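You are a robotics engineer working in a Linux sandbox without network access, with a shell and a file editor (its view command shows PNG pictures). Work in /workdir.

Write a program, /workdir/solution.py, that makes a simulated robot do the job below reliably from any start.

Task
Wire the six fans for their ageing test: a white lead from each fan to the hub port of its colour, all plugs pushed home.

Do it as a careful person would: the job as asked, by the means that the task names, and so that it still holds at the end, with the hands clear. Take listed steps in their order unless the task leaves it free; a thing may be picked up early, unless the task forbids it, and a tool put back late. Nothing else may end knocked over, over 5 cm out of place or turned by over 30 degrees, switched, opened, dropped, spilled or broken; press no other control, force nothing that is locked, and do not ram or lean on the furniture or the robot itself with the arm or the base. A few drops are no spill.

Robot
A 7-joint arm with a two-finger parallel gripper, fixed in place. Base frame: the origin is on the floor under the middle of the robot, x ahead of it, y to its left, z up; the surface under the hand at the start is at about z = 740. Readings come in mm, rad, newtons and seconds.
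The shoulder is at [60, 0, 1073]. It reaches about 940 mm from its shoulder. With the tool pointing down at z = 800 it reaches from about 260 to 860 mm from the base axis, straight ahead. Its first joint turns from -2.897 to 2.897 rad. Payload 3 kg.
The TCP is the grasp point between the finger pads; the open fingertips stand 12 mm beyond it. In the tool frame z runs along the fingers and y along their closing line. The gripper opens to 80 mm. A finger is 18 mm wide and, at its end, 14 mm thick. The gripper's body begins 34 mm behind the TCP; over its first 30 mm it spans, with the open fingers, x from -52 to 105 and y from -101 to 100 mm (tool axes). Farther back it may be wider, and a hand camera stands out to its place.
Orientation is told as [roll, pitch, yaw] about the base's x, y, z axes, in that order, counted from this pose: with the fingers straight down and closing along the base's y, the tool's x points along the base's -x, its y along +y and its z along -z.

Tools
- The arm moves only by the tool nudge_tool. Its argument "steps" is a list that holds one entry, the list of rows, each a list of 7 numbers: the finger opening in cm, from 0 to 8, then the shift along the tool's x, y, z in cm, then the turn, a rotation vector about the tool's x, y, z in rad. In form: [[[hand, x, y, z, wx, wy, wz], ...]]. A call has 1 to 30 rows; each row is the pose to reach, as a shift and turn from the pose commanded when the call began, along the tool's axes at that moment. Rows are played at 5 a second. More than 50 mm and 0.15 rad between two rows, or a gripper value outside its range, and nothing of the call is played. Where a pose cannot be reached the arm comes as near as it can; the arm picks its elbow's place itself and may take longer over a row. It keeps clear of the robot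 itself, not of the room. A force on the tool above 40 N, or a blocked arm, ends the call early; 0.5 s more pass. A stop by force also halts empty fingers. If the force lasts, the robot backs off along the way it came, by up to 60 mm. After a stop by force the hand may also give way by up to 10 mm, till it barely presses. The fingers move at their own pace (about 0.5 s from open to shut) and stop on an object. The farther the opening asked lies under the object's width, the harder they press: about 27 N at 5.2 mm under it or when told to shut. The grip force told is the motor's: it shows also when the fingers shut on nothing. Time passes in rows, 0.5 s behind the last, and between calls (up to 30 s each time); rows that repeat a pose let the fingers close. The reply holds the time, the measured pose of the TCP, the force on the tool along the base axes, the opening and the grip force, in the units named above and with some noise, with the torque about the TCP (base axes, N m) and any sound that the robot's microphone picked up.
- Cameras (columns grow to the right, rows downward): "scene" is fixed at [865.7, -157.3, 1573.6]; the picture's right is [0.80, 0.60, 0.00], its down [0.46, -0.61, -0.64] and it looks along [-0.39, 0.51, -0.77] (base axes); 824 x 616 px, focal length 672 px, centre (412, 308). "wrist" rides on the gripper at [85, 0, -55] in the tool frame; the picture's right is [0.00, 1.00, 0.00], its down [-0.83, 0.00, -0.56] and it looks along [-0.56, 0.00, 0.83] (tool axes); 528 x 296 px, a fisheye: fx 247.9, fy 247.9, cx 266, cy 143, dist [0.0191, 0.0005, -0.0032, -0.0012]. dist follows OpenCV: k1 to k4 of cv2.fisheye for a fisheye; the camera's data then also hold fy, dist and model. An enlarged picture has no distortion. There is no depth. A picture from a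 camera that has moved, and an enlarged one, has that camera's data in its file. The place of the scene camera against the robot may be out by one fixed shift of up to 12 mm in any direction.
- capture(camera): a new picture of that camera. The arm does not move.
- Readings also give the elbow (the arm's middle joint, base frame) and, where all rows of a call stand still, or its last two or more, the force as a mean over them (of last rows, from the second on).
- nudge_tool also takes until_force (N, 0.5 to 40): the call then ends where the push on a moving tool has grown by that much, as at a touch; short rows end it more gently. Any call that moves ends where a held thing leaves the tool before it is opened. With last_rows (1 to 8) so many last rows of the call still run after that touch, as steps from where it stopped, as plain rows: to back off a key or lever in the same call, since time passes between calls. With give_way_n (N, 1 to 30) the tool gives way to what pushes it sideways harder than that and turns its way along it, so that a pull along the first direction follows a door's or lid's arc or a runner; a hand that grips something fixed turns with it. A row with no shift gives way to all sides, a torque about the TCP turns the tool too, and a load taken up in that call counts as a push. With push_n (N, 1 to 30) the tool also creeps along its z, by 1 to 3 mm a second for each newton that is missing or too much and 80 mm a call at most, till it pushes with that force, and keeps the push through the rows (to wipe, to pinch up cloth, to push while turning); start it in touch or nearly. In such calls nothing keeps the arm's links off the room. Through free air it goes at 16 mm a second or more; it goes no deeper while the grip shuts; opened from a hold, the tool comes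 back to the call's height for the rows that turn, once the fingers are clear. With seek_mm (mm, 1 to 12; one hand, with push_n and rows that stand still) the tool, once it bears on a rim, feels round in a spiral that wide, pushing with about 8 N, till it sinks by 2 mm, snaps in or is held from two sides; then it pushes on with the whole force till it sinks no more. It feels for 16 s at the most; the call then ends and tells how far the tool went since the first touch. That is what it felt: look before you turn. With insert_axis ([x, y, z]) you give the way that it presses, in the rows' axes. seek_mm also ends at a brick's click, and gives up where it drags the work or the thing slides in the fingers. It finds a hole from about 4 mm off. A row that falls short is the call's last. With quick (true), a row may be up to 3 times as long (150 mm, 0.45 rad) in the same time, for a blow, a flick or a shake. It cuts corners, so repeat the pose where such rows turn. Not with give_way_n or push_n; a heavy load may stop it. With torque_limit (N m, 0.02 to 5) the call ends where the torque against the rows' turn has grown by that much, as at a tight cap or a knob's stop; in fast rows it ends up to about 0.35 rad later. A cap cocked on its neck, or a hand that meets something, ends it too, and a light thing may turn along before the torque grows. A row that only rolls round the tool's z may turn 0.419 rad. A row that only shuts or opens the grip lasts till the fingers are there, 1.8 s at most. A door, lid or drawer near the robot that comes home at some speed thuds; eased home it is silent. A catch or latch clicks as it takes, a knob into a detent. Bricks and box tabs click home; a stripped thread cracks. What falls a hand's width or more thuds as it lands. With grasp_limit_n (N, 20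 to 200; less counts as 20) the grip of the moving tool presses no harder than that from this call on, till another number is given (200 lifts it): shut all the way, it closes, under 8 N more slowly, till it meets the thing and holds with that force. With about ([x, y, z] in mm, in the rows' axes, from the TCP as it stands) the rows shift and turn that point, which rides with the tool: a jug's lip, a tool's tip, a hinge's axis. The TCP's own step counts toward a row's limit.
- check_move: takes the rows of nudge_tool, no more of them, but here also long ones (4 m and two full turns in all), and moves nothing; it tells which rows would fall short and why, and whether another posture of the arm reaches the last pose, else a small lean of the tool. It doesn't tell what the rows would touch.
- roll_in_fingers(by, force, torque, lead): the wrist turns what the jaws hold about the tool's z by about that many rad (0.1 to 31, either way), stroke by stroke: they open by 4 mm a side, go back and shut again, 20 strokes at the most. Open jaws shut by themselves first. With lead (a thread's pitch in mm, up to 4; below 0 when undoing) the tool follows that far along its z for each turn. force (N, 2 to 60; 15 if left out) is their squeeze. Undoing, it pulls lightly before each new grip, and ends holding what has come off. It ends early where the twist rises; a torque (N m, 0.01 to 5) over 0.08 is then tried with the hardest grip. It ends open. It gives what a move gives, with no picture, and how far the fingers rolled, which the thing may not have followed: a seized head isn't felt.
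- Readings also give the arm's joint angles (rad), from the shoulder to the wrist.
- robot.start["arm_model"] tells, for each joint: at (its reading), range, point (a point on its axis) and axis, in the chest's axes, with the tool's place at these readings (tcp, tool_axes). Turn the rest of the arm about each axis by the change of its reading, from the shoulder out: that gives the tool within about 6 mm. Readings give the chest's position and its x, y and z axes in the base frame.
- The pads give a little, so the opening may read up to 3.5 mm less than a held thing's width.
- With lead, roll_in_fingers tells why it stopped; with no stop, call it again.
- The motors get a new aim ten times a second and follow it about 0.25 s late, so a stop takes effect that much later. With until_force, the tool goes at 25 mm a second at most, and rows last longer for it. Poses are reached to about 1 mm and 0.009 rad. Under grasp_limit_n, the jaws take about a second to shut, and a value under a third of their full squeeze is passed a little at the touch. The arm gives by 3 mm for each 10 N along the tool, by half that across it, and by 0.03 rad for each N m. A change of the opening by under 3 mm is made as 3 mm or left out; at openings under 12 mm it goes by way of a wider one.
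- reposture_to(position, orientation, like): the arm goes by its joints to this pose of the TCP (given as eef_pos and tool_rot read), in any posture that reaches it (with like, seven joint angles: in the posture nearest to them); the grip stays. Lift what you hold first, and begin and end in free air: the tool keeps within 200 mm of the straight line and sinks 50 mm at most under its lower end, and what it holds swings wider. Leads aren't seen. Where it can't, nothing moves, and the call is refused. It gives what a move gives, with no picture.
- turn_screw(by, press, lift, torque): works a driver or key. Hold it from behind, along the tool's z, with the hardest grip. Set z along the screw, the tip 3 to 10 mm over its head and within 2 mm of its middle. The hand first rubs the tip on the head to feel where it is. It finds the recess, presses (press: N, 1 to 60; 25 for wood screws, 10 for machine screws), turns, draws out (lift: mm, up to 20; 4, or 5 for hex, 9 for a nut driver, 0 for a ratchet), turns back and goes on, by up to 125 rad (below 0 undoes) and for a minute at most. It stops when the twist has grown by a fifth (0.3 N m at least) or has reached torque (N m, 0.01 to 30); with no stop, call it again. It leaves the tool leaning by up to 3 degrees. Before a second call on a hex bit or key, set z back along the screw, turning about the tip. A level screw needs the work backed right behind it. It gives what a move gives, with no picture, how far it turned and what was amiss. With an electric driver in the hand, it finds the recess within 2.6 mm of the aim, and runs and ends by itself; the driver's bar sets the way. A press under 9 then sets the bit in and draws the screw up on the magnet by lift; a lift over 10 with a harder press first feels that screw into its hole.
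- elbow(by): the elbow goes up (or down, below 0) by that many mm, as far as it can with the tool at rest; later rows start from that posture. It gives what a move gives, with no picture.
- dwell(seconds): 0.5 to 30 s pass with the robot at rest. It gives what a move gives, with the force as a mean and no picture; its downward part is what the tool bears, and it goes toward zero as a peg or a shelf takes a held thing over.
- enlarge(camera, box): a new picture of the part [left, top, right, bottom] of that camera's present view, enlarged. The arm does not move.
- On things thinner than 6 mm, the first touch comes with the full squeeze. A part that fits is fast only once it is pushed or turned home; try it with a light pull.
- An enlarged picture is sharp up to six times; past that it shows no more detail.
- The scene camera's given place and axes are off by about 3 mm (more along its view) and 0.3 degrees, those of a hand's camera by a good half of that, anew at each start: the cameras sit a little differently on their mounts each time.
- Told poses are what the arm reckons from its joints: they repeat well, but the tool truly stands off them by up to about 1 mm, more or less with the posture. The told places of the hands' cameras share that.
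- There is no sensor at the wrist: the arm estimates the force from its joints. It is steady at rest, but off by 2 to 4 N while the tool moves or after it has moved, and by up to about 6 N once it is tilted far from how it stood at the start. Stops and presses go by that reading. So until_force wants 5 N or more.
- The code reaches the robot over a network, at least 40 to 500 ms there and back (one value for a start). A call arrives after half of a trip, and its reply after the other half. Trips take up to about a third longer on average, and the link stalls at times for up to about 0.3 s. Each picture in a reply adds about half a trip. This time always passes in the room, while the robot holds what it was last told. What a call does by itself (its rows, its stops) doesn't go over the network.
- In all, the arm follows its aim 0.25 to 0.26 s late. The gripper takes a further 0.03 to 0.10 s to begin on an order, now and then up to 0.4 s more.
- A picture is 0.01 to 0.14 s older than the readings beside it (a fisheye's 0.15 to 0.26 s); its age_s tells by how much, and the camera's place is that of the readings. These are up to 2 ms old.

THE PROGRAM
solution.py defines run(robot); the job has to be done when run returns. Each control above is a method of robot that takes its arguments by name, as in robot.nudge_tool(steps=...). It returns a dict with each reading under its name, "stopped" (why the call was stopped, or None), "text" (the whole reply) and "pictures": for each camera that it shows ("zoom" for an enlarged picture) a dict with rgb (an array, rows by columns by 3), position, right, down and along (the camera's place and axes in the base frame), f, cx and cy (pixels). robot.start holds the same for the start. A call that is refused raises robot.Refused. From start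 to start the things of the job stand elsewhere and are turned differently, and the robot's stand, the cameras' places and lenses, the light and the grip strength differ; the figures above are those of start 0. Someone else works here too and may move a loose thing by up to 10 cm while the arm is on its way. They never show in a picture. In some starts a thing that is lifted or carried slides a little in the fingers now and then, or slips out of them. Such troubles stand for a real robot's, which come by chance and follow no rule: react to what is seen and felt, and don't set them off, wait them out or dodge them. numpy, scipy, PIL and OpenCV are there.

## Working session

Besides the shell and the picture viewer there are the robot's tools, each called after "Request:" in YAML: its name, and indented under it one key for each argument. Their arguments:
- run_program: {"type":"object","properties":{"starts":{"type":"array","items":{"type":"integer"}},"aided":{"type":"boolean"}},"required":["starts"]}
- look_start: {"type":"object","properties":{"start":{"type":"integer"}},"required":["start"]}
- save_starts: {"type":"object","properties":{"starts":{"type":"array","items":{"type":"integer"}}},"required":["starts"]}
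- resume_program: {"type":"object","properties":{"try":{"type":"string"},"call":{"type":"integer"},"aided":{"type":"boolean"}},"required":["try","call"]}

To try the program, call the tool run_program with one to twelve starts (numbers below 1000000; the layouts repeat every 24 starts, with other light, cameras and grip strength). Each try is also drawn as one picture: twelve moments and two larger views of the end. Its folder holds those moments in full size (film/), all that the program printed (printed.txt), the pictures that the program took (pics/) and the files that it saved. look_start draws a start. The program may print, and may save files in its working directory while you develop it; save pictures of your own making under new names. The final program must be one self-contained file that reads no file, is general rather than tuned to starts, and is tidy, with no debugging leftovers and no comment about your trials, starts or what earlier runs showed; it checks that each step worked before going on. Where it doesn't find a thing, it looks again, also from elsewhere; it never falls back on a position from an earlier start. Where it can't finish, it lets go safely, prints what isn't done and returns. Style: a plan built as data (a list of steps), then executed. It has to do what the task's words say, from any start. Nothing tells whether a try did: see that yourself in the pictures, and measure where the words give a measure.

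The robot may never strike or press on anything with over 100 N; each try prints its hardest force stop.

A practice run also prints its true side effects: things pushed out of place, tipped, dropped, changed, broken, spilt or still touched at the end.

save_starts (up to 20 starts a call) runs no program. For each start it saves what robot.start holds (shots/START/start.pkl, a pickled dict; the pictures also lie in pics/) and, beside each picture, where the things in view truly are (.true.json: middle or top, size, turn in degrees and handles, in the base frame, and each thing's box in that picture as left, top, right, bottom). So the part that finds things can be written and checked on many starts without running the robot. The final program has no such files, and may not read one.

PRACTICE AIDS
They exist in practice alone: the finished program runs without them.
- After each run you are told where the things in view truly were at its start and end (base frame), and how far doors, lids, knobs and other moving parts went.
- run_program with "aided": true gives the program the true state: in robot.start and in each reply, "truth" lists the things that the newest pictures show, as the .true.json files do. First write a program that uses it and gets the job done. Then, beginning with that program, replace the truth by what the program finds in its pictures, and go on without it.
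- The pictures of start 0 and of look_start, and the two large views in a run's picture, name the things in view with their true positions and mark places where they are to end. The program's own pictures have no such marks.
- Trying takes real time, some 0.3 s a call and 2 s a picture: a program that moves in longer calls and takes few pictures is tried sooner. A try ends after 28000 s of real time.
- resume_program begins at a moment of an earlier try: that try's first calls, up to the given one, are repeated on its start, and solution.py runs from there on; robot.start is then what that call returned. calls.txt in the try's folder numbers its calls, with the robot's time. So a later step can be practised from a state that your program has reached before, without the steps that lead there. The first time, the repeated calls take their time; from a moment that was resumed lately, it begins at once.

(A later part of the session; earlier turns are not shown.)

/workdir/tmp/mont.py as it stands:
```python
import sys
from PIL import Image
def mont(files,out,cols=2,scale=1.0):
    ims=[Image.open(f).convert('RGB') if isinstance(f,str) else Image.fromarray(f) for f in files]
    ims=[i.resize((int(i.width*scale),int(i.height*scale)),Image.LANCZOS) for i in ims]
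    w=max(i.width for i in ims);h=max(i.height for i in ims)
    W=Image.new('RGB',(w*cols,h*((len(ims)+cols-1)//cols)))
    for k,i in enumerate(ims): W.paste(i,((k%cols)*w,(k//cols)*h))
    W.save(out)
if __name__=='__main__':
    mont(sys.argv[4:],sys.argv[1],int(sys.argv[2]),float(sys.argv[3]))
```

```bash
cd /workdir && cat src/h_steps.py src/i_plan.py src/z_debug.py
```

```text
# ---------------------------------------------------------------- the steps

Step = namedtuple("Step", "action circuit kind plug", defaults=[None] * 3)


class Worker:
    """Does the single steps; each raises Trouble unless it has worked."""

    def __init__(self, arm, bench):
        self.arm, self.bench, self.rig = arm, bench, bench.rig.pose
        self.lead = self.plug = self.held = None

    def survey(self, step=None):
        """Look over the table, and at the sockets too if a plug was heard to come out."""
        sound = not self.arm.heard("pop") or self.bench.inspect()
        self.bench.survey()
        if step and not sound:
            raise Trouble("a plug has come out again")

    def review(self, step):
        """Make sure that the leads that are still to do lie as they did."""
        before = [plug for lead in self.bench.leads if lead.loose for plug in lead.plugs.values()]
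        self.survey(step)
        if any(all(displacement(plug, now) > 15 for now in self.bench.plugs[plug.kind]) for plug in before):
            raise Trouble("other leads have shifted")

    def inspect(self, step):
        if not self.bench.inspect():
            raise Trouble("a plug is not home")

    def lead_for(self, step):
        """The lead that is in the circuit's other socket, or else the one that the plan has chosen."""
        other = OTHER_END[step.kind]
        for look in range(4):
            if look:
                self.survey(step)
            leads = [lead for lead in self.bench.leads if lead.plugs[other].socket is step.circuit[other]]
            if not leads or leads[0].certainty > SURE:
                break
        if step.circuit[other] not in self.bench.seated:
            leads = [lead for lead in self.bench.leads if displacement(lead.plugs[step.kind], step.plug) < 20]
        if not leads:
            raise Trouble("the lead is not where it was")
        return leads[0]

    def take(self, step):
        """Grip the plug that is meant for the step's socket; one that lies badly is drawn clear instead."""
        bench, lead = self.bench, self.lead_for(step)
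        self.lead, plug = lead, lead.plugs[step.kind]
        if plug.socket:
            return self.draw_out(plug)
        top = bench.look_down_on(plug.pose.p)
        seen = [other for other in bench.loose_plugs(top)
                if other.kind == plug.kind and displacement(other, plug) < (12 if plug.match else 30)]
        if plug.match > 0.8 and not seen:
            raise Trouble("the plug is not where it was")
        if seen and seen[0].pose.R[2, 2] > 0.7:
            for grip in plug_grips(bench, top, seen[0]):
                if seat_for(step.circuit[step.kind], grip.held):
                    self.shut_on(grip, PLUG_WIDTH[plug.kind])
                    self.plug = bench.replace(plug, seen[0])
                    return
        self.tow(lead, step.kind)
        raise Trouble("the plug first had to be drawn clear")

    def shut_on(self, grip, width):
        arm = self.arm
        arm.opening = grip.opening
        arm.travel(grip.tool.shifted(22 * UP))
        if arm.move(grip.tool.shifted(4 * UP), speed=25, until_force=8):
            arm.move(grip.tool, speed=8, until_force=8)
        if arm.pose.p[2] > grip.tool.p[2] + 4:
            raise Trouble("the fingers came down on something")
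        arm.grip(0.0)
        if not width - 2.7 < arm.width < width + 1.2:
            raise Trouble(f"the fingers shut to {arm.width:.1f} mm on what should be {width} mm wide")
        self.held = grip.held

    def draw_out(self, plug):
        """Take a plug out of the socket that it sticks in."""
        spot = Pose(plug.pose([-3, 0, 0]), self.rig.R)
        held = tool_over(spot, 0.3, spot.p[2] - 6).inverse @ spot @ Pose([3, 0, 0])
        stuck = Pose(plug.pose.p, (seat_for(plug.socket, held) or spot).R)
        self.shut_on(Grip(stuck @ held.inverse, PLUG_WIDTH[plug.kind] + 7, held), PLUG_WIDTH[plug.kind])
        self.bring(stuck @ Pose([-TIP_LENGTH - STAND_OFF, 0, 0]), speed=15)
        self.bench.home.discard(plug.socket)
        self.plug = self.bench.replace(plug, plug._replace(socket=None))

    def unplug(self, step):
        self.lead = next(lead for lead in self.bench.leads if lead.plugs[ROUND] is step.plug)
        self.draw_out(step.plug)

    def tow(self, lead, kind):
        """Draw a plug by its cable to a place where the fingers have room for it."""
        options = sorted(tows(self.bench, lead, kind), key=lambda option: option[0])
        course, tried = lead.courses[kind], set()
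        for _, index, end, towed in options:
            if index in tried or len(tried) > 3:
                continue
            tried.add(index)
            top = self.bench.look_down_on(course[index])
            if sample(top.white, top.project(course[index - 3:index + 4])).mean() < 0.4:
                continue
            for _, grip in cable_grips(self.bench, top, course, [index]):
                self.shut_on(grip, 2 * CABLE_RADIUS)
                self.bring(*(pose.shifted(rise * UP) for pose, rise in ((grip.tool @ grip.held, 8), (end, 12), (end, 3))),
                           speed=60)
                self.bench.replace(lead.plugs[kind], lead.plugs[kind]._replace(pose=towed))
                return
        raise Trouble("the fingers have no room at the plug or along its cable")

    def bring(self, *poses, **options):
        """Move what is held through these poses."""
        self.arm.reach(*(pose @ self.held.inverse for pose in poses), **options)

    def at_height(self, pose, height):
        return pose.shifted((self.rig.p[2] + height - pose.p[2]) * UP)

    def carry(self, step):
        """Bring the plug, over those that are in already, to just before its socket."""
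        now = self.arm.aim @ self.held
        drawn_back = now.shifted(-max(self.rig.inverse(now.p)[0] + 65, 0) * self.rig.R[:, 0])
        before = seat_for(step.circuit[step.kind], self.held) @ Pose([-TIP_LENGTH - STAND_OFF, 0, 0])
        start, end = (self.at_height(pose, CARRY_HEIGHT) for pose in (drawn_back, before @ Pose([-25, 0, 0])))
        middle = halfway(start @ self.held.inverse, end @ self.held.inverse) @ self.held
        self.bring(now.shifted(12 * UP), drawn_back.shifted(18 * UP), start, middle, end, before, speed=120)

    def push_home(self, step):
        """Push the plug into its socket till it snaps in; if it balks, feel for the hole."""
        arm, socket = self.arm, step.circuit[step.kind]
        arm.heard("snap")
        for seek in (0, 3):
            arm.look((arm.aim @ self.held)(lattice((-30, 40), (-18, 18), (-9, 9))))
            seat = seat_for(socket, self.held)
            if arm.move(seat @ Pose([-TIP_LENGTH - 1, 0, 0]) @ self.held.inverse, speed=20, until_force=8):
                arm.move(seat @ Pose([5, 0, 0]) @ self.held.inverse, speed=6, until_force=8 if seek else 25)
            if seek:
                arm.play([arm.aim] * 10, push_n=25, seek_mm=seek, insert_axis=(seat.R[:, 0] @ arm.aim.R).tolist())
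            if arm.heard("snap"):
                arm.play([arm.pose])
                self.bench.replace(self.plug, Plug(socket.kind, seat, 1.0, socket))
                self.plug = None
                return
            self.bring(seat @ Pose([-TIP_LENGTH - STAND_OFF, 0, 0]), speed=30)
        raise Trouble("the plug did not snap in")

    def lay_down(self):
        """Put the held plug on a free part of the table."""
        now = self.arm.aim @ self.held
        y = self.rig.inverse(now.p)[1]
        spot = min((self.rig @ Pose(place) for place in lattice(range(-240, -80, 20), y + np.arange(-120, 121, 20), (7,))),
                   key=lambda pose: awkwardness(self.bench, self.lead, self.plug.kind, pose) + norm(pose.p - now.p) / 100)
        poses = self.at_height(now @ Pose([-20, 0, 0]), CARRY_HEIGHT), self.at_height(spot, CARRY_HEIGHT)
        if self.arm.move(*(pose @ self.held.inverse for pose in poses), speed=80):
            self.arm.move(spot @ self.held.inverse, speed=25, until_force=8)

    def let_go(self, step=None):
        """Lay down a plug that is still held, open the fingers and lift them off."""
        arm = self.arm
        if self.plug:
            if arm.width > 1:
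                self.lay_down()
            self.bench.replace(self.plug, self.plug._replace(pose=arm.pose @ self.held))
        self.plug = self.held = None
        if arm.opening == 0:
            arm.grip(max(arm.width + 8, CABLE_OPENING))
            arm.move(arm.aim.shifted(45 * UP), speed=100)

    def check_seat(self, step):
        if not self.bench.check_seat(step.circuit[step.kind]):
            raise Trouble("the plug is not home")


# ---------------------------------------------------------------- the plan

def hanging_cable(rig, first, second):
    """About where the cable will lie between two plugs that are at these places and face the rig."""
    back, share = -rig.R[:, 0], np.linspace(0, 1, 60)[:, None]
    blend = np.array([1, 5, 10, 10, 5, 1]) * share ** np.arange(6) * (1 - share) ** np.arange(5, -1, -1)
    across = first + np.outer([0, 0, 0.4, 0.6, 1, 1], second - first)
    for depth in range(0, 400, 10):
        cable = blend @ (across + np.outer([25, 75, depth, depth, 75, 25], back))
        if norm(np.diff(cable, axis=0)).sum() > CABLE_LENGTH - 20:
            break
    return cable


def hindrance(cable, *plugs):
    """How much a cable that runs like this is in the way of taking these plugs."""
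    return sum(np.clip(1.6 - norm((cable - plug.pose.p)[:, :2]).min() / 28, 0, 1) for plug in plugs)


def effort(bench, lead, circuit, first):
    """What it takes to wire this lead into this circuit, beginning with this kind of plug."""
    rig, second = bench.rig.pose, OTHER_END[first]
    (plug, other_plug), (socket, other_socket) = ([part[kind].pose.p for kind in (first, second)]
                                                  for part in (lead.plugs, circuit))
    sides = np.array([plug - other_plug, socket - other_plug, socket - other_socket]) @ rig.R[:, 1] > 0
    travel = (norm(socket - plug) ** 2 + norm(other_socket - other_plug) ** 2) / 100 ** 2
    dragging = max(norm(socket - other_plug) - 380, 0) / 20
    in_own_way = hindrance(hanging_cable(rig, socket, other_plug)[:25], lead.plugs[second])
    return travel + dragging + 5 * np.diff(sides).sum() + 8 * in_own_way


def share_out(bench, leads, circuits):
    """(lead, circuit, first plug) in the order in which the leads hook and cover each other least."""
    courses = [hanging_cable(bench.rig.pose, circuit[FLAT].pose.p, circuit[ROUND].pose.p) for circuit in circuits]
    efforts = [[min((effort(bench, lead, circuit, first), first) for first in (FLAT, ROUND))
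                for circuit in circuits] for lead in leads]
    pinned = [any(cdist(lead.path, other.path).min() < 5 for other in bench.leads if not other.loose)
              for lead in leads]
    covers = [[8 * hindrance(course, *lead.plugs.values()) + 3 * (cdist(course[:, :2], lead.path[:, :2]).min() < 10)
               for lead in leads] for course in courses]
    waits = [[0 if other is lead else 10 * hindrance(other.path, *lead.plugs.values())
              + 30 * times_beneath(bench.top, lead.path, other.path) for other in leads] for lead in leads]

    @functools.lru_cache(maxsize=None)
    def best(loose, unwired):
        choices = []
        for lead, circuit in itertools.product(loose, unwired):
            cost, order = best(loose - {lead}, unwired - {circuit})
            cost += efforts[lead][circuit][0] * (1 + pinned[lead])
            cost += sum(covers[circuit][other] + waits[lead][other] for other in loose - {lead})
            choices.append((cost, [(lead, circuit)] + order))
        return min(choices, default=(0.0, []))

    _, order = best(frozenset(range(len(leads))), frozenset(range(len(circuits))))
    return [(leads[lead], circuits[circuit], efforts[lead][circuit][1]) for lead, circuit in order]


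def plugging(lead, circuit, kind):
    actions = Worker.take, Worker.carry, Worker.push_home, Worker.let_go, Worker.check_seat
    return [Step(action, circuit, kind, lead.plugs[kind]) for action in actions]


def make_plan(bench):
    """The steps that are still to do: undo what is crossed over, finish what is begun, wire the rest."""
    circuit_of = {socket: circuit for circuit in bench.rig.circuits for socket in circuit.values()}
    jobs, plan = [], []
    for lead in bench.leads:
        sockets = [plug.socket for plug in lead.plugs.values() if plug.socket]
        if sockets and circuit_of[sockets[0]] is circuit_of[sockets[-1]]:
            circuit, other = circuit_of[sockets[0]], OTHER_END[sockets[0].kind]
            if circuit[other] in sockets or circuit[other] not in bench.seated:
                jobs.append((lead, circuit, sockets[0].kind))
                continue
        if sockets and lead.certainty > 2 * SURE and lead.plugs[ROUND].socket:
            return [Step(Worker.unplug, plug=lead.plugs[ROUND]), Step(Worker.let_go)]
    unwired = [circuit for circuit in bench.rig.circuits if not set(circuit.values()) & set(bench.seated)]
    for lead, circuit, first in jobs + share_out(bench, [lead for lead in bench.leads if lead.loose], unwired):
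        for kind, look in ((first, Worker.survey), (OTHER_END[first], Worker.review)):
            if circuit[kind] not in bench.home:
                plan += plugging(lead, circuit, kind) + [Step(look)]
    return plan + [Step(Worker.inspect), Step(Worker.survey)]


def run(robot):
    arm = Arm(robot)
    rig = find_rig(arm)
    arm.table = rig.pose.p[2]
    bench = Bench(arm, rig)
    worker = Worker(arm, bench)
    for _ in range(MOST_PLANS):
        try:
            worker.survey()
            for step in make_plan(bench):
                step.action(worker, step)
            if len(bench.home) == 2 * len(rig.circuits):
                break
        except Trouble as trouble:
            print(f"Planning anew: {trouble}.")
            worker.let_go()
    print(len(bench.home), "plugs are home")


# ---- development logging
import pickle, time, traceback, re
_run = run
REAL_LIMIT = 1500
def run(robot):
    log = open('log.txt', 'w'); t0 = time.time(); S = dict(ctx='rig', n=0, arm=None, bench=None, step=None); events = []; short = []
    def say(*a):
        print('%4d %5.0f' % (time.time() - t0, S['arm'].reply['time_s'] if S['arm'] else 0), *a, file=log, flush=True)
    np.set_printoptions(linewidth=200, suppress=True, precision=1)
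    def loc(pose):
        r = S['bench'].rig.pose.inverse @ pose
        return '%s %s' % (r.p.round(1), np.degrees(Rotation.from_matrix(r.R).as_euler('xyz')).round(1))
    calls = [0]
    class Proxy:
        def __getattr__(self, k):
            v = getattr(robot, k)
            if k in ('start', 'Refused'): return v
            def f(**kw):
                calls[0] += 1
                r = v(**kw)
                if r.get('truth'): S['truth'] = r['truth']
                return r
            return f
    def hook(cls, name, before=None, after=None):
        f = getattr(cls, name)
        def g(self, *a, **k):
            if before: before(self, *a, **k)
            try: r = f(self, *a, **k)
            except Trouble as e:
                if not getattr(e, 'told', 0): say('TROUBLE', name, e); e.told = 1
                raise
            if after: after(self, r, *a, **k)
            return r
        setattr(cls, name, g)
    def ainit(self, r, *a): S['arm'] = self
    hook(Arm, '__init__', after=ainit)
    def binit(self, r, arm, rig):
        S['bench'] = self
        say('rig', rig.pose.p, round(np.degrees(rig.pose.yaw), 2), 'cam', arm.camera_error, 'shoulder', rig.pose.inverse(SHOULDER))
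        for c in rig.circuits: say(c[FLAT].colour, rig.pose.inverse(c[FLAT].pose.p), rig.pose.inverse(c[ROUND].pose.p))
        events.append(dict(ev='rig', pose=(rig.pose.p, rig.pose.R), circ=[{k: (s.colour, s.pose.p) for k, s in c.items()} for c in rig.circuits]))
    hook(Bench, '__init__', after=binit)
    def looked(self, v, pts):
        w = S.get('worker'); so = S.get('socket')
        events.append(dict(ev='look', ctx=S['ctx'], n=S['n'], call=calls[0], png=cv2.imencode('.png', v.rgb)[1], position=v.eye.p, right=v.eye.R[:, 0], down=v.eye.R[:, 1], along=v.eye.R[:, 2], f=v.f, cx=v.centre[0], cy=v.centre[1],
                           tool=(self.pose.p, self.pose.R), w=self.width, held=(w.held.p, w.held.R) if w and w.held else None, truth=S.pop('truth', None),
                           socket=(so.kind, so.colour, so.pose.p) if so else None))
    hook(Arm, 'look', after=looked)
    def played(self, ok, poses, **o):
        r = self.reply; extra = [l for l in r['text'].split('\n') if l.startswith(('heard', 'the tool went', 'stopped'))]
        if S['bench'] and (o or extra or self.opening == 0):
            w = S.get('worker'); R = S['bench'].rig.pose
            what = ('plug ' + loc(self.pose @ w.held)) if w and w.held else 'tcp ' + loc(self.pose @ Pose(R=TOOL_DOWN))
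            say('   c%d' % calls[0], ','.join(o)[:11], what, 'miss', (self.pose.p - poses[-1].p) @ R.R, 'F', np.array(r['ft_force']) @ R.R, 'w', self.width, r['grasp_force'], ' | '.join(e.replace('the force on the tool changed by as much as was asked', 'TOUCH').split('; the comm')[0][:90] for e in extra))
    hook(Arm, 'play', after=played)
    def surveyed(self, r, *a):
        top = self.top; im = np.repeat(np.clip(top.white * 200, 0, 255).astype(np.uint8)[..., None], 3, 2)
        cols = [(255, 60, 60), (60, 255, 60), (80, 140, 255), (255, 255, 0), (255, 0, 255), (0, 255, 255)]
        for lead, col in zip(sorted(self.leads, key=lambda l: l.plugs[FLAT].pose.p @ self.rig.pose.R[:, 1]), cols):
            if len(lead.path): cv2.polylines(im, [top.project(lead.path).astype(np.int32)], False, col, 3)
            for p in lead.plugs.values(): cv2.circle(im, tuple(int(c) for c in top.project(p.pose.p)), 12, col, -1)
        im = cv2.resize(np.ascontiguousarray(np.rot90(im)), None, fx=.5, fy=.5, interpolation=cv2.INTER_AREA)
        cv2.putText(im, str(S['n']), (20, 510), 0, 1.5, (255, 255, 0), 2)
        cv2.imwrite('survey%02d.png' % S['n'], im[..., ::-1])
        say('survey', S['n'], [len(v) for v in self.plugs.values()], 'sure', [round(l.certainty) for l in self.leads], 'len', [4 * len(l.courses[FLAT]) for l in self.leads])
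        events.append(dict(ev='survey', n=S['n'], plugs=[(p.kind, p.pose.p, p.pose.R, p.match, bool(p.socket)) for v in self.plugs.values() for p in v]))
    def presurvey(self, *a): S['ctx'] = 'survey'; S['n'] += 1
    hook(Bench, 'survey', presurvey, surveyed)
    for name in [n for n in vars(Worker) if n not in ('__init__', 'survey', 'lead_for', 'bring', 'at_height', 'shut_on') and callable(getattr(Worker, n))]:
        def before(self, *a, name=name, **k):
            S['ctx'] = name; S['worker'] = self
            if a and isinstance(a[0], Step) and a[0].circuit: S['socket'] = a[0].circuit[a[0].kind]
            if time.time() - t0 > REAL_LIMIT: raise TimeoutError
            so = S.get('socket'); say(name, *((so.kind, so.colour) if name == 'take' else ()))
        hook(Worker, name, before)
    hook(Worker, 'shut_on', lambda self, grip, width, **k: say('  grip', loc(grip.tool @ Pose(R=TOOL_DOWN)), 'open %.1f' % grip.opening, 'stretch %.0f' % stretch(grip.tool)))
    def preseat(self, so): S['socket'] = so; S['ctx'] = 'check_seat'
    hook(Bench, 'check_seat', preseat, lambda self, r, so: r or say('NOT HOME', so.kind, so.colour, so in self.seated))
    _plan = make_plan
    def plan2(bench):
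        plan = _plan(bench)
        say('PLAN', [(s.circuit[FLAT].colour[:3], s.kind[0], round(bench.rig.pose.inverse(s.plug.pose.p)[1])) for s in plan if s.action is Worker.take]); return plan
    globals()['make_plan'] = plan2
    globals()['say'] = say; globals()['loc'] = loc
    try: _run(Proxy())
    except Exception: print(traceback.format_exc()[-900:]); say(traceback.format_exc())
    pickle.dump(events, open('data.pkl', 'wb'))
    print('real %.0f s, %d calls' % (time.time() - t0, calls[0]))
```

```bash
cd /workdir && cat src/d_plugs.py src/e_trace.py; cat tmp/lib.py tmp/sv.py tmp/crop.py
```

```text
# ---------------------------------------------------------------- finding the plugs

def rings(*sections):
    """Points on circles round the x axis; a section is (x, radius)."""
    circle = heading(np.arange(16) * np.pi / 8)
    return np.vstack([np.column_stack([np.full(16, x), radius * circle]) for x, radius in sections])


def rounded_box(half, radius):
    corners = lattice(*[(-1, 1)] * 3)[:, None]
    bulge = lattice(*[(0, 1)] * 3)[1:]
    return (corners * (np.subtract(half, radius) + radius * bulge / norm(bulge)[:, None])).reshape(-1, 3)


BOOT_END = -BODY_HALF - BOOT_LENGTH
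TIP_END = BODY_HALF + TIP_LENGTH
BOOT = rings((-BODY_HALF, 3.7), (BOOT_END, 2.45))
CABLE_STUB = rings((BOOT_END, 2.6), (BOOT_END - 8, 3.2))
BODY = {FLAT: rounded_box((BODY_HALF, 8.0, 4.5), 1.5),
        ROUND: rings((-13, 4.6), (-12.6, 5.2), (-12, 5.5), (12, 5.5), (12.6, 5.2), (13, 4.6))}
TIP = {FLAT: lattice((BODY_HALF, TIP_END), (-6, 6), (-2.25, 2.25)),
       ROUND: rings((BODY_HALF, 2.75), (TIP_END, 2.75))}

Plug = namedtuple("Plug", "kind pose match socket", defaults=[None])


def outline(view, kind, pose, count=90):
    """Points on the seen outline of a plug's white parts, and their outward normals in the picture."""
    parts = BODY[kind], BOOT, CABLE_STUB
    pixels = [view.project(pose(part)).astype(np.float32) for part in parts]
    hulls = [cv2.convexHull(part, returnPoints=False)[:, 0] for part in pixels]
    sides = [np.roll(part[hull], -1, 0) - part[hull] for part, hull in zip(pixels, hulls)]
    normals = [side[:, ::-1] * [1, -1] / norm(side)[:, None] for side in sides]
    spacing = norm(sides[0]).sum() / count
    points, outward = [], []
    for k in (0, 1):
        run = np.r_[0, np.cumsum(norm(sides[k]))]
        along = np.interp(np.arange(0, run[-1] - 1e-3, spacing), run, np.arange(len(run)))
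        side, share = along.astype(int), along[:, None] % 1
        corners = parts[k][hulls[k]]
        edge = corners[side] * (1 - share) + np.roll(corners, -1, 0)[side] * share
        seen = view.project(pose(edge))
        free = np.ones(len(edge), bool)
        for other in {0, 1, 2} - {k}:
            beyond = seen @ normals[other].T - (pixels[other][hulls[other]] * normals[other]).sum(1)
            free &= beyond.max(1) > 0.5 * spacing
        points.append(edge[free])
        outward.append(normals[k][side][free])
    return np.vstack(points), np.vstack(outward)


def fit_plug(view, white, kind, guess, freedom, searches=(2.5, 1.5, 1.0, 0.7)):
    """Move a plug's outline onto the edges of the white; freedom is the guess's spread, as a twist."""
    pose, moved = guess, np.zeros(6)
    stiffness = np.diag(1 / np.square(freedom))
    for search in searches:
        points, outward = outline(view, kind, pose)
        pixels = view.project(pose(points))
        per_mm = view.f / view.eye.inverse(pose.p)[2]
        offsets = np.linspace(-search, search, 41)
        across = pixels[:, None] + outward[:, None] * offsets[:, None] * per_mm
        gap = outward[:, None] * max(0.2 * per_mm, 1.0)
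        fall = sample(white, across - gap) - sample(white, across + gap)
        best = (fall * (1 - 0.4 * (offsets / search) ** 2)).argmax(1)
        inside = np.median(sample(white, pixels - outward * per_mm))
        strength = np.clip(fall[np.arange(len(best)), best] / (0.1 * inside + 1e-6) - 0.5, 0, 1)
        slopes = np.column_stack([((view.project(pose.nudged(0.01 * axis)(points)) - pixels) * outward).sum(1)
                                  for axis in np.eye(6)]) / (0.01 * per_mm)
        twist = np.zeros(6)
        for _ in range(5):
            weight = strength / (1 + ((offsets[best] - slopes @ twist) / (0.25 * search)) ** 2) / 0.4 ** 2
            twist = np.linalg.solve(slopes.T * weight @ slopes + stiffness,
                                    slopes.T * weight @ offsets[best] - stiffness @ moved)
        pose, moved = pose.nudged(twist), moved + twist
    return Plug(kind, pose, np.mean(strength * (abs(offsets[best] - slopes @ twist) < 0.45)))


def whiteness(rgb, valid, scale):
    """0 on the ground and about 1 on narrow white things, but for the table's long light edge."""
    pale = np.where(valid, rgb.min(2), 255).astype(np.uint8)
    kernel = np.ones((int(36 / scale) | 1,) * 2, np.uint8)
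    ground = cv2.morphologyEx(cv2.medianBlur(pale, 5), cv2.MORPH_OPEN, kernel)
    if len(pale) * scale > 250:
        line = np.ones((int(220 / scale) | 1, 1), np.uint8)
        widened = cv2.dilate(pale, np.ones((1, 3), np.uint8))
        ground = np.maximum(ground, cv2.morphologyEx(widened, cv2.MORPH_OPEN, line))
    rise = cv2.subtract(pale, ground) * valid
    peak = cv2.dilate(cv2.medianBlur(rise, 3), np.ones((int(14 / scale) | 1,) * 2, np.uint8))
    peak = cv2.blur(peak.astype(np.float32), (int(8 / scale) | 1,) * 2)
    return np.minimum(rise / np.maximum(peak, 0.6 * ground + 25), 1.2)


class TopView(View):
    """Pictures taken from one place, joined into a view straight down on the table."""

    def __init__(self, views, rig, low, high, scale):
        size = tuple(int(extent / scale) for extent in np.subtract(high, low))
        self.plane = rig @ Pose([low[0], high[1], CABLE_RADIUS], np.diag([1.0, -1.0, -1.0]))
        self.eye, self.scale = Pose(views[0].eye.p, self.plane.R), scale
        foot = self.plane.inverse(self.eye.p) / scale
        self.f, self.centre = -foot[2], foot[:2]
        white, total = np.zeros((2, *size[::-1]), np.float32)
        open_table = np.ones(size[::-1], np.uint8)
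        for front, half_width in ((0, HUB_HALF_WIDTH), (12, RIG_HALF_WIDTH)):
            block = np.vstack([lattice((front, 400), (-half_width, half_width), (0,)),
                               lattice((front, 400), (17 - half_width, half_width - 17), (58,))])
            cv2.fillConvexPoly(open_table, cv2.convexHull(self.project(rig(block)).astype(np.int32)), 0)
        for view in views:
            rgb, covered = view.flatten(self.plane, scale, size)
            if not covered.any():
                continue
            left, top, width, height = cv2.boundingRect(covered.astype(np.uint8))
            part = np.s_[top:top + height, left:left + width]
            margin = cv2.distanceTransform(np.pad(covered[part].astype(np.uint8), 1), cv2.DIST_L1, 3)[1:-1, 1:-1]
            white[part] += margin * whiteness(rgb[part], covered[part] & (open_table[part] > 0), scale)
            total[part] += margin
        self.white = white / np.maximum(total, 1e-3)

    def on_table(self, pixels, height=CABLE_RADIUS):
        flat = self.plane(np.pad(np.atleast_2d(pixels) * self.scale, ((0, 0), (0, 1))))
        drop = self.eye.p[2] - self.plane.p[2]
        return self.eye.p + (flat - self.eye.p) * (1 - (height - CABLE_RADIUS) / drop)


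def find_plugs(top, wanted):
    """The plugs that lie on the table at places for which wanted holds."""
    thick = cv2.distanceTransform((top.white > 0.4).astype(np.uint8), cv2.DIST_L2, 5) * top.scale
    peaks = (thick > 4.0) & (thick >= ndimage.maximum_filter(thick, int(7 / top.scale)))
    soft = cv2.GaussianBlur(np.minimum(top.white, 0.8) / 0.8, (0, 0), 0.5 / top.scale)
    swollen = ndimage.maximum_filter(top.white, int(6 / top.scale))
    shifts = lattice(*[np.arange(-12, 12.1, 1.0)] * 2) / top.scale
    seeds, found = [], []
    for row, column in sorted(np.argwhere(peaks), key=lambda peak: -thick[tuple(peak)]):
        seed = np.array([column, row], float)
        if any(norm(seed - other) * top.scale < 10 for other in seeds) or not wanted(top.on_table(seed)[0]):
            continue
        seeds.append(seed)
        near = shifts[sample(thick, seed + shifts) > 3.6]
        yaws = np.radians(np.arange(0, 360, 6))
        backward = -np.pad(heading(yaws), ((0, 0), (0, 1)))[:, None] * np.arange(4, 30, 2)[:, None]
        yaws = yaws[sample(swollen, top.project(top.on_table(seed) + backward)).min(1) > 0.4]
        for kind, roll, height in ((FLAT, 0.0, 4.5), (ROUND, 0.0, 5.5), (FLAT, np.pi / 2, 8.0)):
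            best = 0.3, None
            for yaw in yaws:
                pose = Pose(top.on_table(seed, height)[0], turn(yaw, 0, roll))
                points, outward = outline(top, kind, pose, 40)
                pixels = top.project(pose(points)) + near[:, None]
                step = outward * 1.1 / top.scale
                score = (sample(soft, pixels - step) - sample(soft, pixels + step)).mean(1)
                if score.max() > best[0]:
                    best = score.max(), Pose(top.on_table(seed + near[score.argmax()], height)[0], pose.R)
            if best[1]:
                freedom = (2, 0.5, 2, 0.03, 0.1, 0.03) if roll else (2, 2, 0.5, 0.03, 0.03, 0.1)
                plug = fit_plug(top, top.white, kind, best[1], freedom)
                found.append(plug._replace(match=plug.match - 0.1 * bool(roll)))
                if plug.match > 0.85:
                    seeds.append(top.project(plug.pose.p))
    plugs = []
    for plug in sorted(found, key=lambda plug: -plug.match):
        if plug.match > 0.5 and all(norm(plug.pose.p - other.pose.p) > 10 for other in plugs):
            plugs.append(plug)
    return plugs



def refind_plug(view, kind, guess, twists, freedom):
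    """A plug that is off the table, searched for at these twists from the guess."""
    white = cv2.GaussianBlur(np.sqrt(view.rgb.min(2).astype(np.float32)), (0, 0), 1.0)
    per_mm = view.f / view.eye.inverse(guess.p)[2]
    points, outward = outline(view, kind, guess, 60)
    poses = [guess.nudged(twist) for twist in twists]
    pixels = view.project(np.array([pose(points) for pose in poses]))
    fall = sample(white, pixels - 0.7 * per_mm * outward) - sample(white, pixels + 0.7 * per_mm * outward)
    best = poses[np.clip(fall, -1, 2).mean(1).argmax()]
    return fit_plug(view, white ** 2, kind, best, freedom, (1.5, 1.0, 0.7, 0.7))

# ---------------------------------------------------------------- following the cables

def cable_end(top, plug):
    """Where a plug's cable starts in the picture (in mm) and its heading there."""
    start, onward = top.project(plug.pose([[BOOT_END, 0, 0], [BOOT_END - 5, 0, 0]])) * top.scale
    return start, np.arctan2(*(onward - start)[::-1])


def unlike_cable(top, places, angles):
    """How little the picture looks like a cable that runs through these places at these angles."""
    across = heading(angles + np.pi / 2)
    pixels = places / top.scale
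    slant = ((pixels - top.centre) * across).sum(-1) / top.f
    radius = across * (np.hypot(1, slant) * CABLE_RADIUS / top.scale)[..., None]
    left_out, left, middle, right, right_out = (sample(top.white, pixels + k * radius)
                                                for k in (-1.5, -0.5, 0, 0.5, 1.5))
    core = np.minimum(middle, np.minimum(left, right))
    edges = np.clip(np.array([core - left_out, core - right_out]) / (0.75 * np.maximum(middle, 0.3)), 0, 1)
    return 1.5 * np.clip(1 - core / 0.5, 0, 1) + 1.0 * (1 - edges.max(0)) + 0.15 * (1 - edges.min(0))


def follow_cable(top, plug, others):
    """The likeliest course of the cable from a plug to each of the others: {index: (cost, path)}.

    Under the index None is its course as far as it can be seen, whatever it ends in.
    """
    stride, bends = 4.0, np.array([0, 0.04, 0.09, 0.15, 0.22, 0.32, 0.45])
    bends = np.r_[bends, -bends[1:]]
    place, angle = cable_end(top, plug)
    places, angles, bend, cost = place[None], np.array([angle]), np.zeros(1), np.zeros(1)
    goals = [cable_end(top, other) for other in others]
    history, arrivals = [(places, None)], {None: (0.0, 0, 0)}
    for step in range(1, int(1.2 * CABLE_LENGTH / stride)):
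        parent, new_bend = np.repeat(np.arange(len(cost)), len(bends)), np.tile(bends, len(cost))
        places = places[parent] + stride * heading(angles[parent] + new_bend / 2)
        angles = angles[parent] + new_bend
        cost = (cost[parent] + unlike_cable(top, places, angles)
                + 3 * new_bend ** 2 + 8 * (new_bend - bend[parent]) ** 2)
        keep = np.argsort(cost)
        keep = keep[cost[keep] < cost.min() + 22]
        state = np.column_stack([places, wrap(angles) * 12])
        for cell, most in ((0.7, 1), (8.0, 10)):
            cells = np.floor(state[keep] / cell) @ [1e8, 1e4, 1]
            order = np.argsort(cells, kind="stable")
            rank = np.arange(len(keep)) - np.searchsorted(cells[order], cells[order])
            keep = keep[np.sort(order[rank < most])]
        keep = keep[np.argsort(cost[keep] + 12 * (sample(top.white, places[keep] / top.scale) < 0.3))[:400]]
        places, angles, bend, cost = places[keep], angles[keep], new_bend[keep], cost[keep]
        history.append((places, parent[keep]))
        if step * stride <= CABLE_LENGTH:
            arrivals[None] = min(arrivals[None], (cost.min() - 0.6 * step, step, cost.argmin()))
        wrong_length = 3 * np.log1p(((step * stride - CABLE_LENGTH) / 15) ** 2)
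        for index, (goal, goal_angle) in enumerate(goals):
            apart = norm(places - goal)
            total = cost + wrong_length + 0.15 * apart ** 2 + 6 * wrap(angles + np.pi - goal_angle) ** 2
            best = total.argmin()
            if apart[best] < 8 and total[best] < arrivals.get(index, (np.inf,))[0]:
                arrivals[index] = total[best], step, best
    courses = {}
    for index, (total, step, best) in arrivals.items():
        path = []
        for places, parents in history[step::-1]:
            path.append(places[best])
            best = None if parents is None else parents[best]
        courses[index] = total, top.on_table(np.array(path[::-1]) / top.scale)
    return courses


def resampled(path, count):
    run = np.r_[0, np.cumsum(norm(np.diff(path, axis=0)))]
    return np.column_stack([np.interp(np.linspace(0, run[-1], count), run, values) for values in path.T])


def times_beneath(top, path, other):
    """How often a cable passes beneath another: its middle line is shaded there, the other's is not."""
    lines = [top.project(resampled(line, 900)) for line in (path, other)]
    gaps = cdist(*lines) * top.scale
    count = 0.0
    for spans in ndimage.find_objects(ndimage.label(gaps < 5)[0]):
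        if gaps[spans].min() < 2.5:
            shades = [sample(top.white, line[span]) + 0.01 for line, span in zip(lines, spans)]
            own, others = (shade.min() / np.percentile(shade, 75) for shade in shades)
            count += np.clip(0.5 + (others - own) / 0.16, 0, 1)
    return count

import glob,json,pickle,time,sys,os
sys.path.insert(0,'/workdir/tmp')
from PIL import Image
from mont import mont
for _f in sorted(glob.glob('/workdir/src/[a-y]_*.py')): exec(compile(open(_f).read(),_f,'exec'))
def pic(f):
    p=json.load(open(f[:-3]+'json'));p['rgb']=np.array(Image.open(f).convert('RGB'));p['position']=np.array(p['position']);return p
np.set_printoptions(linewidth=200,suppress=True)
def draw(im,view,plug,k=1,col=None):
    pts,_=outline(view,plug.kind,plug.pose)
    for q in view.project(plug.pose(pts)): cv2.circle(im,tuple(int(round(((c+.5)*k-.5)*16)) for c in q),12,col or ((255,0,0) if plug.kind==FLAT else (0,200,0)),-1,cv2.LINE_AA,4)
def grey(top): return np.repeat(np.clip(top.white*200,0,255).astype(np.uint8)[...,None],3,2)
def load(run):
    E=pickle.load(open(glob.glob(f'/workdir/runs/{run}/data.pkl')[0],'rb'));return E,Pose(*[e for e in E if e['ev']=='rig'][0]['pose'])
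def ev_view(e): return View(dict(e,rgb=cv2.imdecode(e['png'],1)))
def label(im,t,y=25,s=.8): cv2.putText(im,str(t),(5,y),0,s,(255,255,0),2);return im
class FakeArm:
    def __init__(s,views): s.v=list(views)
    def travel(s,*a): pass
    def look(s,*a): return s.v.pop(0)
def fake_bench(circ,rig,views):
    R=Rig(rig,[{k:Socket(k,c[k][0],Pose(c[k][1],rig.R)) for k in c} for c in circ]);return Bench(FakeArm(views),R)
def replay(run,n):
    E,rig=load(run);b=fake_bench([e for e in E if e['ev']=='rig'][0]['circ'],rig,[ev_view(e) for e in E if e.get('ctx')=='survey' and e['n']==n])
    S=[s for c in b.rig.circuits for s in c.values()]
    for k,p,R,m,so in [e for e in E if e['ev']=='survey' and e['n']==n][0]['plugs']:
        if so: s=min(S,key=lambda s:norm(s.pose.p-p));b.plugs[k].append(Plug(k,Pose(p,R),m,s));b.home.add(s)
    b.survey();return b
import sys,glob,cv2,numpy as np
sys.path.insert(0,'/workdir/tmp')
from mont import mont
run=sys.argv[1];sel=[int(a) for a in sys.argv[2:]]
fs=sorted(glob.glob(f'/workdir/runs/{run}/survey*.png'))
if sel: fs=[fs[k-1] for k in sel]
ims=[]
for f in fs:
    im=cv2.imread(f)[40:500,80:1150,::-1].copy();cv2.putText(im,f[-6:-4],(10,440),0,1.5,(255,255,0),2);ims.append(im)
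mont(ims,'/workdir/tmp/a.png',*((4,.45) if len(ims)>9 else (3,.58) if len(ims)>4 else (2,.75)))
exec(open('/workdir/tmp/lib.py').read())
ims=[]
for a in sys.argv[1:]:
    run,n,x,y,h=a.split(',');x,y,h=float(x),float(y),float(h);E,rig=load(run)
    top=TopView([ev_view(e) for e in E if e.get('ctx')=='survey' and e['n']==int(n)],rig,(x-h,y-h),(x+h,y+h),h/250)
    ims.append(label(np.rot90(grey(top)).copy(),a))
mont(ims,'tmp/a.png',min(4,len(ims)),1)
```

```bash
cd /workdir && grep -v '   c[0-9]' runs/010_start6/log.txt | cut -c1-200 | head -60; grep -n 'pop' runs/010_start6/log.txt | cut -c1-250; python tmp/sv.py runs/010_start6 1 2 3 4 2>&1 | tail -3
```

```text
  18    14 rig [567.3 383.1 741.4] 45.02 cam [-0.7  1.9 -0.4] shoulder [-629.6   88.   331.6]
  18    14 orange [ -0.1 -53.9  42. ] [  -0.2 -330.    42. ]
  18    14 yellow [  0.1 -90.1  42. ] [  -0.2 -249.8   42. ]
  18    14 blue [ 0.  18.1 42. ] [  -0.2 -169.9   42. ]
  18    14 pink [ 0.  89.9 42. ] [ -0. 170.  42.]
  18    14 green [ -0. -18.  42.] [  0.  250.2  42. ]
  18    14 purple [-0. 54. 42.] [  0. 330.  42.]
  41    17 survey 1 [6, 6] sure [24, 75, 75, 24, 111, 85] len [456, 456, 440, 448, 460, 456]
  41    17 PLAN [('pin', 'f', 175), ('pin', 'r', 91), ('yel', 'f', -68), ('yel', 'r', -151), ('ora', 'f', -313), ('ora', 'r', -397), ('blu', 'r', -14), ('blu', 'f', 69), ('pur', 'f', 268), ('pur', 'r'
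  41    17 take flat pink
  47    26   grip [-48.  176.1  13.3] [-0.  -5.7 -2.8] open 28.0 stretch 495
  52    32 carry
  57    34 push_home
  69    40 let_go
  70    43 check_seat
  88    47 survey 2 [6, 6] sure [98, 98, 100, 39, 134, 39] len [472, 440, 460, 448, 460, 456]
  88    47 take round pink
  95    56   grip [-51.5  92.1  13.3] [-0.  -5.7 -2.8] open 23.0 stretch 485
 100    61 carry
 107    64 push_home
 125    70 let_go
 133    72 check_seat
 135    73 review
 139    76 NOT HOME flat pink False
 155    82 survey 3 [5, 6] sure [66, 66, 45, 66, 45, 63] len [440, 456, 456, 460, 448, 456]
 155    82 TROUBLE review a plug has come out again
 155    82 let_go
 176    88 survey 4 [5, 6] sure [59, 44, 44, 58, 59, 58] len [440, 456, 448, 460, 460, 456]
 177    88 PLAN [('pin', 'f', 177), ('yel', 'f', -68), ('yel', 'r', -151), ('ora', 'f', -313), ('ora', 'r', -397), ('blu', 'r', -14), ('blu', 'f', 69), ('gre', 'f', 268), ('gre', 'r', 184), ('pur', 'f
 177    88 take flat pink
 183    97 tow
 195   106 TROUBLE tow the fingers have no room at the plug or along its cable
 195   106 let_go
 210   109 survey 5 [5, 6] sure [44, 44, 58, 60, 58, 58] len [448, 456, 456, 440, 460, 444]
 210   109 PLAN [('pin', 'f', 189), ('yel', 'f', -68), ('yel', 'r', -151), ('blu', 'r', -13), ('blu', 'f', 69), ('gre', 'f', 269), ('gre', 'r', 185), ('pur', 'f', 266), ('pur', 'r', 183), ('ora', 'f',
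 210   109 take flat pink
 216   117 tow
 227   127 TROUBLE tow the fingers have no room at the plug or along its cable
 227   127 let_go
 242   131 survey 6 [5, 6] sure [60, 59, 49, 58, 49, 58] len [440, 456, 456, 460, 448, 456]
 242   131 PLAN [('pin', 'f', 204), ('yel', 'f', -68), ('yel', 'r', -151), ('blu', 'r', -13), ('blu', 'f', 69), ('ora', 'f', -312), ('ora', 'r', -396), ('gre', 'f', 268), ('gre', 'r', 184), ('pur', 'f
 242   131 take flat pink
 250   139 tow
 262   148 TROUBLE tow the fingers have no room at the plug or along its cable
 262   148 let_go
 275   151 survey 7 [5, 6] sure [43, 59, 61, 43, 57, 57] len [456, 456, 440, 448, 460, 456]
 275   151 PLAN [('pin', 'f', 175), ('yel', 'f', -68), ('yel', 'r', -151), ('blu', 'r', -13), ('blu', 'f', 69), ('gre', 'f', 268), ('gre', 'r', 184), ('pur', 'f', 265), ('pur', 'r', 183), ('ora', 'f',
 275   151 take flat pink
 281   160 tow
 292   168 TROUBLE tow the fingers have no room at the plug or along its cable
 292   168 let_go
 307   172 survey 8 [5, 6] sure [46, 59, 62, 46, 57, 57] len [448, 460, 440, 456, 460, 444]
 307   172 PLAN [('pin', 'f', 187), ('yel', 'f', -68), ('yel', 'r', -151), ('blu', 'r', -13), ('blu', 'f', 69), ('gre', 'f', 269), ('gre', 'r', 185), ('pur', 'f', 266), ('pur', 'r', 183), ('ora', 'f',
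 307   172 take flat pink
 313   181 tow
 326   190 TROUBLE tow the fingers have no room at the plug or along its cable
 326   190 let_go
 341   194 survey 9 [5, 6] sure [58, 61, 44, 58, 44, 58] len [456, 440, 456, 460, 448, 456]
 341   194 PLAN [('pin', 'f', 203), ('yel', 'f', -68), ('yel', 'r', -151), ('blu', 'r', -13), ('blu', 'f', 69), ('ora', 'f', -312), ('ora', 'r', -397), ('gre', 'f', 268), ('gre', 'r', 185), ('pur', 'f
 341   194 take flat pink
31: 107    64    c58  plug [-34.1 170.1  41.4] [-0.2  0.2 -0.2] miss [-0.   0.1 -0.6] F [-1.6 -0.6 -0.5] w 9.6 32.4 heard: pop
    if sel: fs=[fs[k-1] for k in sel]
                ~~^^^^^
IndexError: list index out of range
```

```bash
cd /workdir && sed -n 9,42p runs/010_start6/log.txt | cut -c1-220; python tmp/sv.py 010_start6 1 2 3 4; ls runs/010_start6 | head -40
```

```text
  41    17 PLAN [('pin', 'f', 175), ('pin', 'r', 91), ('yel', 'f', -68), ('yel', 'r', -151), ('ora', 'f', -313), ('ora', 'r', -397), ('blu', 'r', -14), ('blu', 'f', 69), ('pur', 'f', 268), ('pur', 'r', 184), ('gre', 'f',
  41    17 take flat pink
  47    26   grip [-48.  176.1  13.3] [-0.  -5.7 -2.8] open 28.0 stretch 495
  49    29    c28 until_force tcp [-48.6 175.9  16.9] [ 0.1 -5.8 -2.8] miss [-0.5 -0.2 -0.4] F [-0.4  0.4  0.1] w 28.4 0.1 
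  50    30    c29 until_force tcp [-48.8 175.7  13. ] [ 0.1 -5.7 -2.8] miss [-0.7 -0.4 -0.3] F [-0.4  0.1  0.8] w 28.4 0.1 
  52    32    c30  tcp [-48.7 175.6  13.2] [ 0.1 -5.8 -2.8] miss [-0.6 -0.4 -0.1] F [0.  0.3 0.5] w 15.2 33.4 
  52    32 carry
  57    34    c31  plug [-34.2  89.8  41.9] [-0.2 -0.1 -0.1] miss [-0.2 -0.1 -0.1] F [-1.3 -0.6  0.6] w 15.2 33.3 
  57    34 push_home
  58    35    c32  plug [-34.4  89.9  41.8] [-0.2  0.1 -0.1] miss [-0.4 -0.  -0.2] F [-1.1 -0.6  0.1] w 15.2 33.3 
  62    36    c34 until_force plug [-22.8  90.   41.8] [-0.2  0.1 -0.1] miss [ 0.2  0.1 -0.2] F [-1.1  0.6  0.2] w 15.2 32.6 
  68    40    c35 until_force plug [-13.3  90.3  42. ] [-0.2  0.5 -0.1] miss [-5.2  0.4  0. ] F [-18.5   0.9   5.1] w 15.2 32.6 heard: snap
  69    40    c36  plug [-13.3  90.3  42.1] [-0.2  0.5 -0.1] miss [0.  0.  0.1] F [-4.7  0.2  0.7] w 15.2 33.0 
  69    40 let_go
  70    43 check_seat
  88    47 survey 2 [6, 6] sure [98, 98, 100, 39, 134, 39] len [472, 440, 460, 448, 460, 456]
  88    47 take round pink
  95    56   grip [-51.5  92.1  13.3] [-0.  -5.7 -2.8] open 23.0 stretch 485
  97    58    c55 until_force tcp [-51.1  91.4  17.2] [ 0.1 -5.8 -2.6] miss [ 0.5 -0.7 -0.1] F [-1.2 -0.6  0.1] w 23.2 0.1 
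  98    60    c56 until_force tcp [-51.3  91.7  13.2] [ 0.1 -5.8 -2.6] miss [ 0.2 -0.4 -0.1] F [-1.  -1.4  0.5] w 23.2 0.0 
 100    61    c57  tcp [-51.3  91.7  13.1] [ 0.1 -5.8 -3. ] miss [ 0.2 -0.3 -0.2] F [-1.2 -1.3  0.7] w 9.6 32.8 
 100    61 carry
 107    64    c58  plug [-34.1 170.1  41.4] [-0.2  0.2 -0.2] miss [-0.   0.1 -0.6] F [-1.6 -0.6 -0.5] w 9.6 32.4 heard: pop
 107    64 push_home
 108    64    c59  plug [-34.  169.8  41.6] [-0.2  0.2 -0.2] miss [ 0.  -0.1 -0.3] F [-1.5 -0.6 -0.6] w 9.6 33.2 
 113    66    c61 until_force plug [-23.2 170.   41.4] [-0.2  0.1 -0.2] miss [-0.2  0.  -0.6] F [-1.9 -1.1 -0.8] w 9.6 33.3 
 122    69    c62 until_force plug [-11.9 170.6  41.7] [-0.1  0.1  0. ] miss [-3.8  0.6 -0.3] F [-14.1   0.7   3.2] w 9.6 32.8 heard: snap
 125    70    c63  plug [-11.9 170.6  41.8] [-0.1  0.1  0. ] miss [0.  0.  0.1] F [-5.3  1.5  0.4] w 9.6 33.1 
 125    70 let_go
 133    72 check_seat
 135    73 review
 139    76 NOT HOME flat pink False
 155    82 survey 3 [5, 6] sure [66, 66, 45, 66, 45, 63] len [440, 456, 456, 460, 448, 456]
 155    82 TROUBLE review a plug has come out again
calls.txt
data.pkl
film
film.png
log.txt
pics
printed.txt
solution.py
survey01.png
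survey02.png
survey03.png
survey04.png
survey05.png
survey06.png
survey07.png
survey08.png
survey09.png
survey10.png
survey11.png
survey12.png
survey13.png
survey14.png
survey15.png
survey16.png
survey17.png
```

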